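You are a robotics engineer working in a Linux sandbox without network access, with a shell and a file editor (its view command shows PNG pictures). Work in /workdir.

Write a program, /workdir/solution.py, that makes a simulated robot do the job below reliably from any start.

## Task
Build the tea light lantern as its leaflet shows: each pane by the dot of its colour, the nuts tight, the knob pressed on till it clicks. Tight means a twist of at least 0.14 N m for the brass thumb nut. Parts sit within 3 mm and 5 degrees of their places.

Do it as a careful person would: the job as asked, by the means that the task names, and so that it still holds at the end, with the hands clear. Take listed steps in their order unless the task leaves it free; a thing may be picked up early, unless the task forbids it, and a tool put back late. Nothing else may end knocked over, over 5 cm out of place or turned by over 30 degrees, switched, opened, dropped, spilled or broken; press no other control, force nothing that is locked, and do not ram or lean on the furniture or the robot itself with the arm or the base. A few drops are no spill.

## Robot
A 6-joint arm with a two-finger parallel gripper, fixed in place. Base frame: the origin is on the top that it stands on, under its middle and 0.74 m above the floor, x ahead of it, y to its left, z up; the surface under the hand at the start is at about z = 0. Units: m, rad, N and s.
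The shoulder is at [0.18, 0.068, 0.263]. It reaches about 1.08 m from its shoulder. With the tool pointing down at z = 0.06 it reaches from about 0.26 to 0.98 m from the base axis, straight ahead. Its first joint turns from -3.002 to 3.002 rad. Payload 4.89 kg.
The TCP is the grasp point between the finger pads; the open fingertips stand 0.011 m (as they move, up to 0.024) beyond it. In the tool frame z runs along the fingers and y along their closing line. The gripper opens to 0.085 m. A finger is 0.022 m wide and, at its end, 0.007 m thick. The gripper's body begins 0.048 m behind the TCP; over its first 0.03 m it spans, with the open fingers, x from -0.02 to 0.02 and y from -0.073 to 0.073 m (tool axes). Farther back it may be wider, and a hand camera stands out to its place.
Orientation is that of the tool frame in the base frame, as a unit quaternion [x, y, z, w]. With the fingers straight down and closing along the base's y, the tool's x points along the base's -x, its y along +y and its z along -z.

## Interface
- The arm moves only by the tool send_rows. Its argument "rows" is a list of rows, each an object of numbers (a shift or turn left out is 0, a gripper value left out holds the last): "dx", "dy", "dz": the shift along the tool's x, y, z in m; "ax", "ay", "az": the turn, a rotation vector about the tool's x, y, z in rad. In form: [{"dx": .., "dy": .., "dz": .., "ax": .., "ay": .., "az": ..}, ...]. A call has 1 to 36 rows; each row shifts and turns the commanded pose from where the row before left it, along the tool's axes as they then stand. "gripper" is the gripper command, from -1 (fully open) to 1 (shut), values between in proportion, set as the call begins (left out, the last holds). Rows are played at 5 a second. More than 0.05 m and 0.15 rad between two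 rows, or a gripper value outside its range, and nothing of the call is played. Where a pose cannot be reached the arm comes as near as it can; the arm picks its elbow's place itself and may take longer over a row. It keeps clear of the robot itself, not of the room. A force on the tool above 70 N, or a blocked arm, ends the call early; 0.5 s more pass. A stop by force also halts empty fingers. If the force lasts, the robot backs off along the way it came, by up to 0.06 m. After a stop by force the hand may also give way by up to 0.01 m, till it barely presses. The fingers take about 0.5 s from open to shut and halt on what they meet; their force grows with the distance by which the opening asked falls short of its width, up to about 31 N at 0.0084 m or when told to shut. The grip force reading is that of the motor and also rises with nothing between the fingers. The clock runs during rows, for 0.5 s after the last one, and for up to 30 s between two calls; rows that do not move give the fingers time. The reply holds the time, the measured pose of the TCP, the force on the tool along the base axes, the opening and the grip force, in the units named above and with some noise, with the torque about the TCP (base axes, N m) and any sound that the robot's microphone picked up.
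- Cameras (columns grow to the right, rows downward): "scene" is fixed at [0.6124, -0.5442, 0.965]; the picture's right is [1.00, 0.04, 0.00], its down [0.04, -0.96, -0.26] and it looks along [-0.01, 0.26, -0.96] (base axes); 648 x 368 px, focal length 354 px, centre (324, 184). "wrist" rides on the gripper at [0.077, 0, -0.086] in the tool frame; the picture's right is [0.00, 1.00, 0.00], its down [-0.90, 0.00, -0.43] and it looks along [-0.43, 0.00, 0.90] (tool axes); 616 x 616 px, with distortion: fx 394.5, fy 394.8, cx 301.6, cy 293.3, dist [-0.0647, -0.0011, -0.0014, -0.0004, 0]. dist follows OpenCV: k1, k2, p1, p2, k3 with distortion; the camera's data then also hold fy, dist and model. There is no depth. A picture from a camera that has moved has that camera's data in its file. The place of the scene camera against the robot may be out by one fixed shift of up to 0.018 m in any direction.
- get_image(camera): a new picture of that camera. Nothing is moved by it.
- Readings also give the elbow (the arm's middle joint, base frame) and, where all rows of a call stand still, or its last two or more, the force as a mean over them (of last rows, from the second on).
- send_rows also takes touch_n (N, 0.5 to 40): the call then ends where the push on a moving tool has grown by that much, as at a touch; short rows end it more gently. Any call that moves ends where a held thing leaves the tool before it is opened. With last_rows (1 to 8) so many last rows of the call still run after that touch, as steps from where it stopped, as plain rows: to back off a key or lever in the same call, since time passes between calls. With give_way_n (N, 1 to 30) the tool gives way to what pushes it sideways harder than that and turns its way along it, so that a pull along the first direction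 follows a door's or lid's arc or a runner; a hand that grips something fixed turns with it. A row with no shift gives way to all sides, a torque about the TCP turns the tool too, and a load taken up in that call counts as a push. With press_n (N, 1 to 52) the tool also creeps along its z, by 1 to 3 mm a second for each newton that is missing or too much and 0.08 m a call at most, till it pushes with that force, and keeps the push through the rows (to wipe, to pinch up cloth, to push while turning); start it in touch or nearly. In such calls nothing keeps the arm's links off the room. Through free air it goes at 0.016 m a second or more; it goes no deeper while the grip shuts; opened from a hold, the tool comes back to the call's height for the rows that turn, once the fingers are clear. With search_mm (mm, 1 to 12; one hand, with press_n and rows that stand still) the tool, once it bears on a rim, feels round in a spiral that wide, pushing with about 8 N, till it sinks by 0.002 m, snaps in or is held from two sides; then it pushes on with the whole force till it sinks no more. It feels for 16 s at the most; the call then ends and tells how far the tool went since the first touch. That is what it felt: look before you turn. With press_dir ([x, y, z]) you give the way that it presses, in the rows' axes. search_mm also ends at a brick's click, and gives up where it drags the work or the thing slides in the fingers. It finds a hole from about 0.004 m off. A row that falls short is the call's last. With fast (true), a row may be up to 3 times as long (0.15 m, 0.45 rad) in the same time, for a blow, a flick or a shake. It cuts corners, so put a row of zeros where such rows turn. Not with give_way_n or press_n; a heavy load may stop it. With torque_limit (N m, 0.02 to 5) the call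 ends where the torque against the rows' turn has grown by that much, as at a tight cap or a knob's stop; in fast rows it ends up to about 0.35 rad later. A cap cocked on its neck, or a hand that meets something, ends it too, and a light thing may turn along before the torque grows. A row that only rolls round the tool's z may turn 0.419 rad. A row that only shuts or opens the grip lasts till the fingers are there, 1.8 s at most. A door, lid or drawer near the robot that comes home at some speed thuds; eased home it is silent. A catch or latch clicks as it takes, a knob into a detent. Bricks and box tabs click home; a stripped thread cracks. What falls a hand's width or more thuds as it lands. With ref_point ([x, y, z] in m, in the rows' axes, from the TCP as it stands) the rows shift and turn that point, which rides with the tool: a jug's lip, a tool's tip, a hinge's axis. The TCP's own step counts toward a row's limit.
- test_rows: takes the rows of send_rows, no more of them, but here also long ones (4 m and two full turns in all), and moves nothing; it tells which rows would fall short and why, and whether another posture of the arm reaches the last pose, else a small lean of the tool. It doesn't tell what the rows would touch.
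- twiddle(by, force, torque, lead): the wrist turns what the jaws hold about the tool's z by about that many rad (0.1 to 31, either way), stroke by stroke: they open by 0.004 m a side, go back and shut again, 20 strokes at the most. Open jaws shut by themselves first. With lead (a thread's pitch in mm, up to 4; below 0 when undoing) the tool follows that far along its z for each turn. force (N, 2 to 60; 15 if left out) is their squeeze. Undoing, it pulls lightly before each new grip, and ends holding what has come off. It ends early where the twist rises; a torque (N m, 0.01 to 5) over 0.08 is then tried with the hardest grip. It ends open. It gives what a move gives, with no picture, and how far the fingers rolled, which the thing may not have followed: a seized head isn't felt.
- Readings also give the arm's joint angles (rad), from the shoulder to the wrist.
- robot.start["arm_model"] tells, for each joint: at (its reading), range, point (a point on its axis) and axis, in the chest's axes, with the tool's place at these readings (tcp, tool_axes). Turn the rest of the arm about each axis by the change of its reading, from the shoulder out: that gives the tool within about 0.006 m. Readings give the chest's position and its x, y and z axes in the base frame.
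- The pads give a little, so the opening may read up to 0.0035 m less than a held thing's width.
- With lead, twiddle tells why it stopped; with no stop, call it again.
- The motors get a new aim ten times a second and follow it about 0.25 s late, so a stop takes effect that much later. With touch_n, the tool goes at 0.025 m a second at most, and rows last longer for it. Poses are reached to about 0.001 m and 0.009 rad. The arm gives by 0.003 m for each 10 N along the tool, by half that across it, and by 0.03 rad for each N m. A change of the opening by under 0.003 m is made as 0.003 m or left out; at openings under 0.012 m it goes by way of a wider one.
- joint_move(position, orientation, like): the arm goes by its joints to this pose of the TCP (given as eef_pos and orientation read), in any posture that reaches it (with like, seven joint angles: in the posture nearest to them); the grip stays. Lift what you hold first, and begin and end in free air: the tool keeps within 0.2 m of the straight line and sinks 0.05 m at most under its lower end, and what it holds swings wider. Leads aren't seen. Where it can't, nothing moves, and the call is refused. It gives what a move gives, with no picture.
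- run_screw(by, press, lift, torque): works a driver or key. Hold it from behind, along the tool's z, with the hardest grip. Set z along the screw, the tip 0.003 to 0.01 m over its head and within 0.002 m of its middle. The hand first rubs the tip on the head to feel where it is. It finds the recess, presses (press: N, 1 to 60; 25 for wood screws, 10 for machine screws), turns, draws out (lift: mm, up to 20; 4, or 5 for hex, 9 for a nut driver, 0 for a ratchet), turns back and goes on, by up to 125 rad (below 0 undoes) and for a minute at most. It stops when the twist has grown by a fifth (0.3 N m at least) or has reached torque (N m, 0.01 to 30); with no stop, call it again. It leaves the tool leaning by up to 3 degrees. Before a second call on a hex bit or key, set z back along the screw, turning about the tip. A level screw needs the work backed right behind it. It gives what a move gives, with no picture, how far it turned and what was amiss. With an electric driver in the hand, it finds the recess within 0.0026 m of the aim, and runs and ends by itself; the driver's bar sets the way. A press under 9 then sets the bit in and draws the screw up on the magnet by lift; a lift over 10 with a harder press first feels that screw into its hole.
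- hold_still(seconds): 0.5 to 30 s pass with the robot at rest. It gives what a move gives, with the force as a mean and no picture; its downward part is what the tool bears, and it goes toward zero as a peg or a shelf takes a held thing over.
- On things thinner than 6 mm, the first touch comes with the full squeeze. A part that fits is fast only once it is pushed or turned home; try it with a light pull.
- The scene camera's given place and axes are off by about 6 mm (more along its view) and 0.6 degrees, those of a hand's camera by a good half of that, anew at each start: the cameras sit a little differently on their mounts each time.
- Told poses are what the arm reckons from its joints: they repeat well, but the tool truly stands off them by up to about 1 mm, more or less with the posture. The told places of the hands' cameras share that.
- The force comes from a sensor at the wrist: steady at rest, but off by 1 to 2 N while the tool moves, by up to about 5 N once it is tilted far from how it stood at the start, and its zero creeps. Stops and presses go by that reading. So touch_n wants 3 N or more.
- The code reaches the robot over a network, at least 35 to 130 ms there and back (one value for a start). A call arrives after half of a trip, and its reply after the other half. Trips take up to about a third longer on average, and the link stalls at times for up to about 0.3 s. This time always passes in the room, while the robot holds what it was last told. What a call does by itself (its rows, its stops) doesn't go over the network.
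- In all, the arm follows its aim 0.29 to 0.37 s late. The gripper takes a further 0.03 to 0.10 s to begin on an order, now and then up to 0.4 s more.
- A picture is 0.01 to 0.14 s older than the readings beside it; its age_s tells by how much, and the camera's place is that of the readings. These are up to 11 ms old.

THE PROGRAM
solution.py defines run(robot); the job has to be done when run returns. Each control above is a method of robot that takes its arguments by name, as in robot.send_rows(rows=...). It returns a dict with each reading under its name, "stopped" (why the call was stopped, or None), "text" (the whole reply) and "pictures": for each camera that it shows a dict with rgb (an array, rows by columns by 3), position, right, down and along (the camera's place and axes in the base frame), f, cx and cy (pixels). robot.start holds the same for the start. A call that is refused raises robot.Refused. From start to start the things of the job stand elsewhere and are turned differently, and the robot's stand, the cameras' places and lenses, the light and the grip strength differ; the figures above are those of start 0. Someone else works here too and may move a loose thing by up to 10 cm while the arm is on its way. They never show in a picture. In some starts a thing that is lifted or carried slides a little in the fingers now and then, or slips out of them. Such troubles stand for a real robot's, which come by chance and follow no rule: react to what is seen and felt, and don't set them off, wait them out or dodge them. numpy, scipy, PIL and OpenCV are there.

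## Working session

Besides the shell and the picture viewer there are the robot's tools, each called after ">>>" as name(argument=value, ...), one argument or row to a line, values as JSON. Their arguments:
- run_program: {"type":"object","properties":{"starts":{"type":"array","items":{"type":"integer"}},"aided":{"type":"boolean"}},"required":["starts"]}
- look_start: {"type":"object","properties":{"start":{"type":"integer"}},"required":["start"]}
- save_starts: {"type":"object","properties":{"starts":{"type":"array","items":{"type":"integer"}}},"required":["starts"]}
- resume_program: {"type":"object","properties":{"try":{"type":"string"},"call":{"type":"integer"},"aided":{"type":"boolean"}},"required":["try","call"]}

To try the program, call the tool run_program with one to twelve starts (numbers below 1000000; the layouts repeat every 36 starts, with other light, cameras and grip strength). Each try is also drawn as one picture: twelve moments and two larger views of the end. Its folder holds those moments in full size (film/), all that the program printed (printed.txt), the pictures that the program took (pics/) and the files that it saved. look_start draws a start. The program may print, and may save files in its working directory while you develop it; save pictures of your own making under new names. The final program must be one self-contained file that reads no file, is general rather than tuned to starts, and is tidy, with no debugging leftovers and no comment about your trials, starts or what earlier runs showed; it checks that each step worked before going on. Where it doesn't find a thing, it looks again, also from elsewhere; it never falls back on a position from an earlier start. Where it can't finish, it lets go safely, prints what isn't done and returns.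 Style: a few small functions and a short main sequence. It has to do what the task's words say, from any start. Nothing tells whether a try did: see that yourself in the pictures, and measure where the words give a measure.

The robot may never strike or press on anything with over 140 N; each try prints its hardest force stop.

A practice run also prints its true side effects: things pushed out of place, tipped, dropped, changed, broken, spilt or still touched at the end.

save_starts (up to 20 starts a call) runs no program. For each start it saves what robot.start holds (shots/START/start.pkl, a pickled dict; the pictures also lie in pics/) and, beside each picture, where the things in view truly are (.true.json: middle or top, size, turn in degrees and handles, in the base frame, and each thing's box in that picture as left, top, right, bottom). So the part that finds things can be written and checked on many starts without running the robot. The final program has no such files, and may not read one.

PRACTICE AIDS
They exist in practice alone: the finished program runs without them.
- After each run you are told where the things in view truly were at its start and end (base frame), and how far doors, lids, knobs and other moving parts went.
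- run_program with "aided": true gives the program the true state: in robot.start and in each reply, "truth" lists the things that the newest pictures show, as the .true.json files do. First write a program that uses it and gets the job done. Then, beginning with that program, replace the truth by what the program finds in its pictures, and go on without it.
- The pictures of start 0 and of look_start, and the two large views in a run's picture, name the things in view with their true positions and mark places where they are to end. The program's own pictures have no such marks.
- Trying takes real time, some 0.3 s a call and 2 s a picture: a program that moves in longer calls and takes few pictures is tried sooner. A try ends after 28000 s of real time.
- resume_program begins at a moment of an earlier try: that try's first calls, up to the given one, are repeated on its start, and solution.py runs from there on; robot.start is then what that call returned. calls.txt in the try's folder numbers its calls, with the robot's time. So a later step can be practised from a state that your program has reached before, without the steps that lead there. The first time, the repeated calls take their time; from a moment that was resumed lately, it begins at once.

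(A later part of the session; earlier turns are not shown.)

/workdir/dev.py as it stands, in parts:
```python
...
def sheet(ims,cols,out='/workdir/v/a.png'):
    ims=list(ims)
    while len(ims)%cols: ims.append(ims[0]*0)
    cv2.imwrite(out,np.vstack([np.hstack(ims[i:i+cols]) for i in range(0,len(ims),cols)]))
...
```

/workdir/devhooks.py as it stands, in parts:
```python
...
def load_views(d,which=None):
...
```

```bash
cd /workdir && cat runs/015_start0/log.txt; cat runs/014_start0/log.txt | tail -70
```

```text
 428 grasp frame [466.7 -47.3 36.8] cost 0.70 posture [-0.45 -2.65 524.7] lean 0.00
 432 hover frame [0.21 -0.50 0.00] [0.00 0.00 0.04] 0.58
 440 closed True gap 30.00 force [-0.27 -0.62 1.26] [-0.28 0.28 -0.41] moved [0.13 -0.03 -0.00] 0.52
 442 lifted 30.00 [-0.10 -0.90 -1.00]
 442 seat [0.00 -0.00 95.0] lift 0
 448 hold [-0.21 1.59 -0.39] [1.30 0.13 0.92] 0.57 gap 30.00
 448 base moved [-0.05 0.21 0.00] 0.01 0.35
 449   miss [0.56 1.45 -0.68]
 450   miss [-0.34 0.25 -0.18]
 452   lower 9 True foot [0.26 -0.49 108.6] [0.20 -0.70 -0.20] None ()
 454   lower 7.60 True foot [0.26 -0.49 101.0] [-0.30 -0.80 0.10] None ()
 456   lower 12.00 False foot [0.37 -0.34 94.6] [-0.30 -0.80 1.00] stopped in row 11: the force on the tool changed by as much as was asked; the commanded pose now lies on the row's line, as far along as the tool got ()
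 460 left [0.05 0.20 -1.43] [0.00 0.00 0.16] 0.66
 460 CHECKPOINT frame real 235.10
 460 grasp nut [657.0 -446.7 29.0] cost 0.57 posture [-0.82 -2.13 178.4] lean 0.00
 467 hover nut [-0.14 0.02 0.00] [0.00 0.00 0.00] 0.54
 476 closed True gap 21.50 force [-0.16 -0.43 0.96] [-0.25 0.07 0.36] moved [0.18 0.54 -0.00] 0.44
 478 lifted 21.50 [-0.10 -0.80 -0.30]
 478 seat [48.0 48.0 105.0] lift 0
 482 hold [0.80 -0.99 0.05] [-0.07 -0.03 -1.72] 0.37 gap 21.50
 482 base moved [-0.03 -0.15 0.00] -0.00 0.46
 484   miss [-1.43 -1.59 1.83]
 484   miss [-0.33 0.41 1.93]
 486   lower 9 False foot [48.4 48.0 111.1] [-0.90 1.50 2.20] stopped in row 6: the force on the tool changed by as much as was asked; the commanded pose now lies on the row's line, as far along as the tool got ()
 550 t: 550.4 | eef_pos: [0.6067, -0.241, 0.1358] | ft_force: [0.3, -0.7, 0.7] | mean force: [-0.1, -0.63, 0.67] | ft_torque: [0.1, 0.04, 0.01] | finger_gap: 0.0324 | grasp_force: 0.1 | fingers rolled: 18.151 | strokes: 7 foot 107.17
 610 t: 610.4 | eef_pos: [0.6059, -0.2414, 0.1344] | ft_force: [0.1, -0.4, -0.2] | mean force: [-0.07, -0.4, -0.05] | ft_torque: [0.06, 0.03, 0.01] | finger_gap: 0.032 | grasp_force: 0.1 | fingers rolled: 15.708 | strokes: 6 foot 105.76
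 644 t: 644.0 | eef_pos: [0.6059, -0.2412, 0.1334] | ft_force: [0.3, -0.3, -0.1] | mean force: [0.28, -0.26, 0.09] | ft_torque: [0.04, 0.06, 0.0] | finger_gap: 0.032 | grasp_force: 0.1 | fingers rolled: 3.944 | strokes: 4 | stopped: the twist at the wrist rose to the torque asked for foot 104.77
 648 left [0.08 -0.79 -2.05] [0.00 0.00 0.00] 0.51
 648 grasp nut [580.1 -449.9 29.0] cost 0.27 posture [-0.91 -1.17 237.5] lean 0.00
 652 hover nut [-0.09 0.01 0.00] [0.00 0.00 0.00] 0.53
 659 closed True gap 21.50 force [-0.25 -0.51 0.53] [0.07 -0.40 0.08] moved [-0.06 0.11 0.00] 0.40
 661 lifted 21.50 [0.10 -0.30 -0.70]
 661 seat [-48.0 48.0 105.0] lift 0
 664 hold [0.37 -0.58 0.11] [-0.21 -0.01 -2.03] 0.38 gap 21.50
 664 base moved [0.11 1.23 0.00] 0.62 0.41
 665   miss [0.60 0.18 0.01]
 666   miss [-0.30 -0.12 0.41]
 668   lower 9 False foot [-47.9 48.0 111.3] [-0.20 -0.60 0.20] stopped in row 8: the force on the tool changed by as much as was asked; the commanded pose now lies on the row's line, as far along as the tool got ()
 732 t: 732.4 | eef_pos: [0.5402, -0.311, 0.1366] | ft_force: [0.2, -0.5, -0.5] | mean force: [0.07, -0.45, -0.46] | ft_torque: [0.08, 0.04, 0.0] | finger_gap: 0.032 | grasp_force: 0.0 | fingers rolled: 18.5 | strokes: 7 foot 107.69
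 794 t: 794.0 | eef_pos: [0.5404, -0.3101, 0.1335] | ft_force: [0.1, -0.9, 0.2] | mean force: [-0.06, -0.75, 0.08] | ft_torque: [0.12, 0.03, 0.01] | finger_gap: 0.032 | grasp_force: 0.1 | fingers rolled: 15.708 | strokes: 6 foot 104.59
 826 t: 826.5 | eef_pos: [0.5398, -0.3093, 0.1334] | ft_force: [-0.1, -0.6, -0.2] | mean force: [-0.19, -0.44, -0.25] | ft_torque: [0.09, 0.0, 0.01] | finger_gap: 0.032 | grasp_force: 0.0 | fingers rolled: 3.491 | strokes: 4 | stopped: the twist at the wrist rose to the torque asked for foot 104.49
 830 left [-1.11 0.02 -1.80] [0.00 0.00 -0.00] 0.52
 830 CHECKPOINT nuts real 865.56
 830 grasp cowl [413.9 -372.4 48.0] cost 1.27 posture [-1.07 1.28 415.1] lean 0.00
 836 hover cowl [0.40 0.31 0.00] [0.00 0.00 0.00] 0.66
 845 closed True gap 28.10 force [-0.42 -0.42 0.66] [-0.01 -0.73 -0.05] moved [0.03 -0.32 0.00] 0.51
 847 lifted 28.10 [-0.80 -0.40 -0.70]
 847 seat [-0.00 0.00 100.0] lift 0
 851 hold [-0.07 0.09 -0.02] [-0.09 0.01 0.36] 0.55 gap 28.10
 851 base moved [-0.03 1.17 0.00] -0.75 0.34
 852   miss [0.17 -0.31 0.85]
 855   lower 9 True foot [0.25 0.33 100.3] [-0.40 -0.70 -0.10] None ()
 857   lower 6.30 False foot [0.82 0.38 98.3] [-0.10 -1.10 1.00] stopped in row 7: the force on the tool changed by as much as was asked; the commanded pose now lies on the row's line, as far along as the tool got ()
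 860 left [0.61 0.01 -0.79] [0.00 0.00 -0.00] 0.52
 860 CHECKPOINT cowl real 895.44
 860 grasp knob [681.5 -190.6 32.0] cost 1.07 posture [-0.51 0.28 275.8] lean 0.00
 866 hover knob [0.14 0.05 0.00] [0.00 0.00 0.00] 0.53
 873 closed True gap 24.20 force [-0.12 -0.62 0.59] [0.81 -0.33 -0.04] moved [-0.12 0.01 0.00] 0.49
 875 lifted 24.20 [-0.30 -0.40 -0.30]
 875 seat [0.00 0.00 142.0] lift 0
 878 hold [-0.09 0.14 -0.02] [0.10 0.03 0.02] 0.49 gap 24.20
 878 base moved [0.37 0.35 0.00] 0.07 0.43
 879   miss [0.72 -1.11 -0.36]
 880   miss [-0.58 0.29 -0.36]
 882   lower 9 True foot [0.04 -0.61 146.4] [0.00 -0.30 0.30] None ()
 885   lower 10.40 False foot [0.12 -0.54 141.7] [-0.70 -0.10 1.70] stopped in row 10: the force on the tool changed by as much as was asked; the commanded pose now lies on the row's line, as far along as the tool got ()
 887 10 t: 886.9 | eef_pos: [0.6072, -0.3066, 0.1735] | ft_force: [-2.2, 1.6, 10.2] | mean force: [-2.15, 1.21, 8.99] | ft_torque: [0.05, -0.03, 0.03] | finger_gap: 0.0242 | grasp_force: 31.0 foot 141.47
 889 20 t: 888.8 | eef_pos: [0.6075, -0.3074, 0.1722] | ft_force: [-3.4, 1.0, 18.3] | mean force: [-3.64, 1.41, 17.15] | ft_torque: [0.06, 0.04, 0.02] | finger_gap: 0.0242 | grasp_force: 30.3 foot 140.17
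 891 30 t: 890.8 | eef_pos: [0.608, -0.3074, 0.1636] | ft_force: [-4.3, 2.7, 27.5] | mean force: [-3.2, 1.9, 21.84] | ft_torque: [0.13, -0.02, 0.01] | finger_gap: 0.0238 | grasp_force: 30.8 | heard: snap foot 131.58
 893 45 t: 892.8 | eef_pos: [0.6081, -0.3075, 0.1632] | ft_force: [-9.0, 5.6, 46.1] | mean force: [-7.89, 5.22, 42.14] | ft_torque: [0.34, 0.06, 0.04] | finger_gap: 0.0238 | grasp_force: 30.6 foot 131.17
 898 left [0.20 -0.39 -0.52] [0.00 0.00 -0.00] 0.36
 239 hold [-0.39 0.38 0.10] [-0.27 -0.73 0.39] 0.47 gap 19.90
 239 base moved [-0.08 0.11 0.00] 0.11 0.50
 240   miss [-0.87 -0.90 -0.57]
 241   miss [0.03 0.20 -0.57]
 244   lower 9 True foot [-48.2 -48.3 109.2] [0.60 -1.20 0.20] None ()
 251   lower 86.20 True foot [-48.6 -48.4 21.7] [0.30 -1.00 0.50] None ()
 253   lower 10.70 False foot [-48.9 -48.2 17.2] [-0.20 -0.60 1.20] stopped in row 9: the force on the tool changed by as much as was asked; the commanded pose now lies on the row's line, as far along as the tool got ()
 257 left [0.43 0.28 0.04] [0.00 0.00 1.87] 0.48
 257 grasp post [426.8 -250.3 78.0] cost 0.02 posture [-0.91 0.14 483.6] lean 0.00
 261 hover post [-0.72 0.20 0.00] [0.00 0.00 -0.35] 0.58
 271 closed True gap 19.90 force [0.30 -0.46 0.77] [-0.03 -0.30 -0.03] moved [-0.44 0.19 0.00] 0.53
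 273 lifted 19.90 [0.20 -0.60 -0.40]
 273 seat [48.0 -48.0 17.0] lift 0
 276 hold [-0.70 0.92 -0.24] [0.42 1.47 0.31] 0.54 gap 19.90
 276 base moved [0.04 -0.36 0.00] -0.02 0.64
 277   miss [0.39 0.16 -1.18]
 280   lower 9 True foot [47.8 -48.0 109.4] [0.10 -0.20 0.50] None ()
 286   lower 86.40 True foot [48.0 -48.0 22.2] [0.20 -0.50 0.10] None ()
 289   lower 11.20 False foot [48.2 -47.9 17.4] [-0.10 -0.10 1.30] stopped in row 10: the force on the tool changed by as much as was asked; the commanded pose now lies on the row's line, as far along as the tool got ()
 293 left [0.20 -0.51 -1.18] [0.00 0.00 -2.24] 0.58
 293 CHECKPOINT posts real 104.06
 293 grasp red pane [804.8 -456.7 80.0] cost 3.35 posture [-0.71 -0.10 46.7] lean 1.19
 299 hover red pane [-0.82 3.95 -0.02] [3.65 0.00 0.27] 0.57
 306 closed True gap 2.70 force [-0.02 -0.69 0.39] [-0.15 -0.19 -0.08] moved [2.56 0.26 0.01] 0.36
 308 lifted 2.70 [0.30 -0.40 -0.30]
 308 seat [48.0 0.00 20.0] lift 0
 311 hold [-1.71 0.39 0.01] [0.11 0.18 -1.66] 0.55 gap 2.70
 311 base moved [0.06 0.06 0.00] -0.05 0.59
 312   miss [-0.36 0.18 -0.11]
 314   lower 9 False foot [48.2 -0.17 97.9] [0.30 -0.50 -0.30] stopped in row 6: the force on the tool changed by as much as was asked; the commanded pose now lies on the row's line, as far along as the tool got ()
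 318 left [-0.00 0.29 -1.34] [0.00 0.00 0.62] 0.47
 318 grasp yellow pane [756.2 -528.0 79.9] cost 2.55 posture [-0.82 -0.21 45.5] lean 3.24
 324 hover yellow pane [-0.33 -0.25 0.03] [-0.92 -0.00 -0.15] 0.57
 334 closed True gap 2.70 force [0.09 -0.70 0.60] [-0.46 -0.35 0.33] moved [0.51 0.29 0.00] 0.55
 335 lifted 2.70 [-0.30 -0.70 -0.40]
 335 seat [0.00 48.0 20.0] lift 0
 339 hold [-0.09 -1.43 -0.09] [-0.01 -0.14 0.39] 0.60 gap 2.70
 339 base moved [-0.09 -0.26 0.00] -0.02 0.58
 340   miss [0.07 -0.69 -1.54]
 341   miss [-0.03 0.21 -1.34]
 344   lower 9 True foot [-0.06 47.9 92.1] [0.00 -0.60 0.60] None ()
 349   lower 66.10 True foot [-0.14 47.7 25.5] [-0.10 -0.90 0.20] None ()
 351   lower 11.50 False foot [-0.11 47.6 21.1] [0.00 -0.30 0.80] stopped in row 9: the force on the tool changed by as much as was asked; the commanded pose now lies on the row's line, as far along as the tool got ()
 355 left [0.34 0.52 6.66] [0.00 0.00 -0.16] 0.57
 355 grasp green pane [829.6 -423.2 80.0] cost 1.37 posture [-0.65 -0.02 41.3] lean 0.72
 362 hover green pane [0.36 2.86 -0.00] [2.39 0.05 1.59] 0.65
 370 closed True gap 2.70 force [-0.34 -0.96 0.68] [-0.26 -0.48 -0.28] moved [0.69 0.03 0.00] 0.51
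 372 lifted 2.70 [-0.20 -0.50 -0.10]
 372 seat [-48.0 0.00 20.0] lift 0
 375 hold [-0.48 -0.70 -0.12] [-0.08 -0.04 0.26] 0.58 gap 2.70
 375 base moved [0.08 0.45 0.00] 0.03 0.59
 376   miss [-0.15 0.41 -1.02]
 378   lower 9 True foot [-48.1 -0.55 92.1] [-0.10 -0.90 0.10] None ()
 384   lower 66.10 True foot [-48.7 0.54 25.6] [-0.10 -0.70 0.20] None ()
 386   lower 11.60 False foot [-48.4 0.19 21.5] [0.30 -0.80 1.00] stopped in row 8: the force on the tool changed by as much as was asked; the commanded pose now lies on the row's line, as far along as the tool got ()
 390 left [0.01 0.26 -2.02] [0.00 0.00 -1.22] 0.48
 390 grasp blue pane [777.1 -494.2 80.0] cost 2.26 posture [-0.75 -0.15 49.2] lean 1.06
 396 hover blue pane [-2.37 -2.06 0.00] [-1.61 0.00 -0.19] 0.55
 405 closed True gap 2.70 force [-0.12 -0.39 0.85] [0.67 -0.00 0.45] moved [1.31 0.67 0.01] 0.46
 407 lifted 2.70 [0.10 -0.80 -0.50]
 407 seat [-0.00 -48.0 20.0] lift 0
 411 hold [-0.98 -1.77 0.09] [-0.02 0.25 0.85] 0.58 gap 2.70
 411 base moved [-0.07 -0.42 0.00] -0.02 0.50
 412   miss [0.17 -1.15 0.15]
 413   miss [0.37 -0.35 0.25]
 415   lower 9 True foot [-0.28 -47.5 91.0] [-0.30 -0.40 0.20] None ()
 420   lower 65.00 True foot [-0.36 -48.0 25.5] [-0.20 -0.80 0.30] None ()
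 423   lower 11.50 False foot [-0.77 -48.3 21.1] [-0.30 -0.80 1.60] stopped in row 9: the force on the tool changed by as much as was asked; the commanded pose now lies on the row's line, as far along as the tool got ()
 426 left [-0.00 0.46 2.25] [0.00 0.00 -0.32] 0.57
 426 CHECKPOINT panes real 238.48
```

View /workdir/start0/pics/000_scene.png

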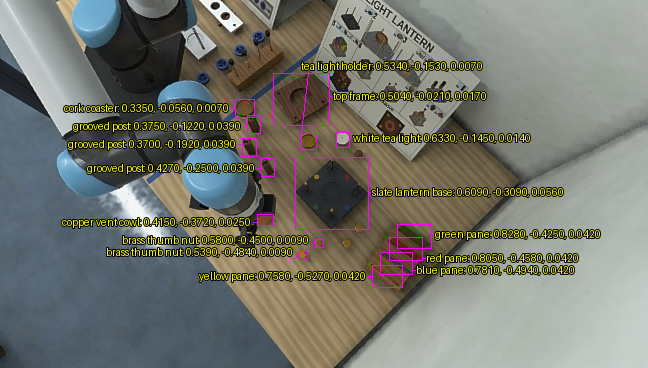

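```bash
cd /workdir && python -c "
import json
d=json.load(open('shots/0/pics/000_scene.true.json'))
print(d.keys())
for t in d['things'][:6]: print(t)
print([t['name'] for t in d['things']])
"; ls runs/014_start0/pics | tail -32 | tr '\n' ' '; python - <<'E'
from dev import *
vs=load_views('runs/014_start0')
for v in vs: print(v.number,v.meta['held'],v.meta['gap'],v.meta['t'],end=' | ')
E
```

```text
dict_keys(['time_s', 'things'])
{'name': 'slate lantern base', 'centre': [0.609, -0.309, 0.056], 'size': [0.144, 0.144, 0.112], 'yaw': 137.0, 'tilt': 0, 'foot_top_z': [0.0, 0.112], 'box': [295, 157, 368, 229]}
{'name': 'cork coaster', 'centre': [0.335, -0.056, 0.007], 'size': [0.056, 0.056, 0.013], 'yaw': 75.0, 'tilt': 0, 'foot_top_z': [0.0, 0.013], 'box': [235, 99, 254, 117]}
{'name': 'tea light holder', 'centre': [0.534, -0.153, 0.007], 'size': [0.044, 0.044, 0.013], 'yaw': 152.0, 'tilt': 0, 'foot_top_z': [0.0, 0.013], 'box': [301, 133, 316, 149]}
{'name': 'white tea light', 'centre': [0.633, -0.145, 0.014], 'size': [0.038, 0.038, 0.028], 'yaw': -136.0, 'tilt': 0, 'foot_top_z': [0.0, 0.028], 'box': [336, 132, 349, 147]}
{'name': 'grooved post', 'centre': [0.375, -0.122, 0.039], 'size': [0.02, 0.02, 0.078], 'yaw': 179.0, 'tilt': 0, 'foot_top_z': [0.0, 0.078], 'box': [247, 115, 260, 133]}
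{'name': 'grooved post', 'centre': [0.37, -0.192, 0.039], 'size': [0.02, 0.02, 0.078], 'yaw': -74.0, 'tilt': 0, 'foot_top_z': [0.0, 0.078], 'box': [242, 138, 256, 156]}
['slate lantern base', 'cork coaster', 'tea light holder', 'white tea light', 'grooved post', 'grooved post', 'grooved post', 'grooved post', 'red pane', 'yellow pane', 'green pane', 'blue pane', 'top frame', 'copper vent cowl', 'brass thumb nut', 'brass thumb nut']
326_wrist.json 326_wrist.png 331_wrist.json 331_wrist.png 333_wrist.json 333_wrist.png 341_wrist.json 341_wrist.png 346_wrist.json 346_wrist.png 356_wrist.json 356_wrist.png 361_wrist.json 361_wrist.png 363_wrist.json 363_wrist.png 370_wrist.json 370_wrist.png 375_wrist.json 375_wrist.png 383_wrist.json 383_wrist.png 388_wrist.json 388_wrist.png 391_wrist.json 391_wrist.png 399_wrist.json 399_wrist.png 403_wrist.json 403_wrist.png 413_wrist.json 413_wrist.png 1 None 85.0 189.2 | 2 None 19.900000000000002 197.6 | 3 post 19.900000000000002 205.7 | 4 None 85.0 223.0 | 5 None 85.0 226.1 | 6 None 19.900000000000002 234.2 | 7 post 19.900000000000002 239.3 | 8 None 85.0 256.7 | 9 None 85.0 261.3 | 10 None 19.900000000000002 271.2 | 11 post 19.900000000000002 276.1 | 12 None 85.0 292.8 | 13 None 85.0 297.6 | 14 None 85.0 299.0 | 15 None 2.7 306.4 | 16 red pane 2.7 311.1 | 17 None 85.0 318.2 | 18 None 85.0 322.6 | 19 None 85.0 324.1 | 20 None 2.7 333.5 | 21 yellow pane 2.7 339.0 | 22 None 85.0 355.2 | 23 None 85.0 360.2 | 24 None 85.0 361.7 | 25 None 2.7 370.0 | 26 green pane 2.7 374.7 | 27 None 85.0 390.0 | 28 None 85.0 394.4 | 29 None 85.0 395.9 | 30 None 2.7 405.1 | 31 blue pane 2.7 410.6 | 32 None 85.0 426.5 | 
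```

```bash
cd /workdir && python - <<'E'
from dev import *
vs={v.number:v for v in load_views('runs/014_start0',[6,7,20,21,25,26])}
sheet([cv2.resize(vs[k].rgb[:,:,::-1],(500,500)) for k in (6,20,25,7,21,26)],3)
E
```

```text
(no output)
```

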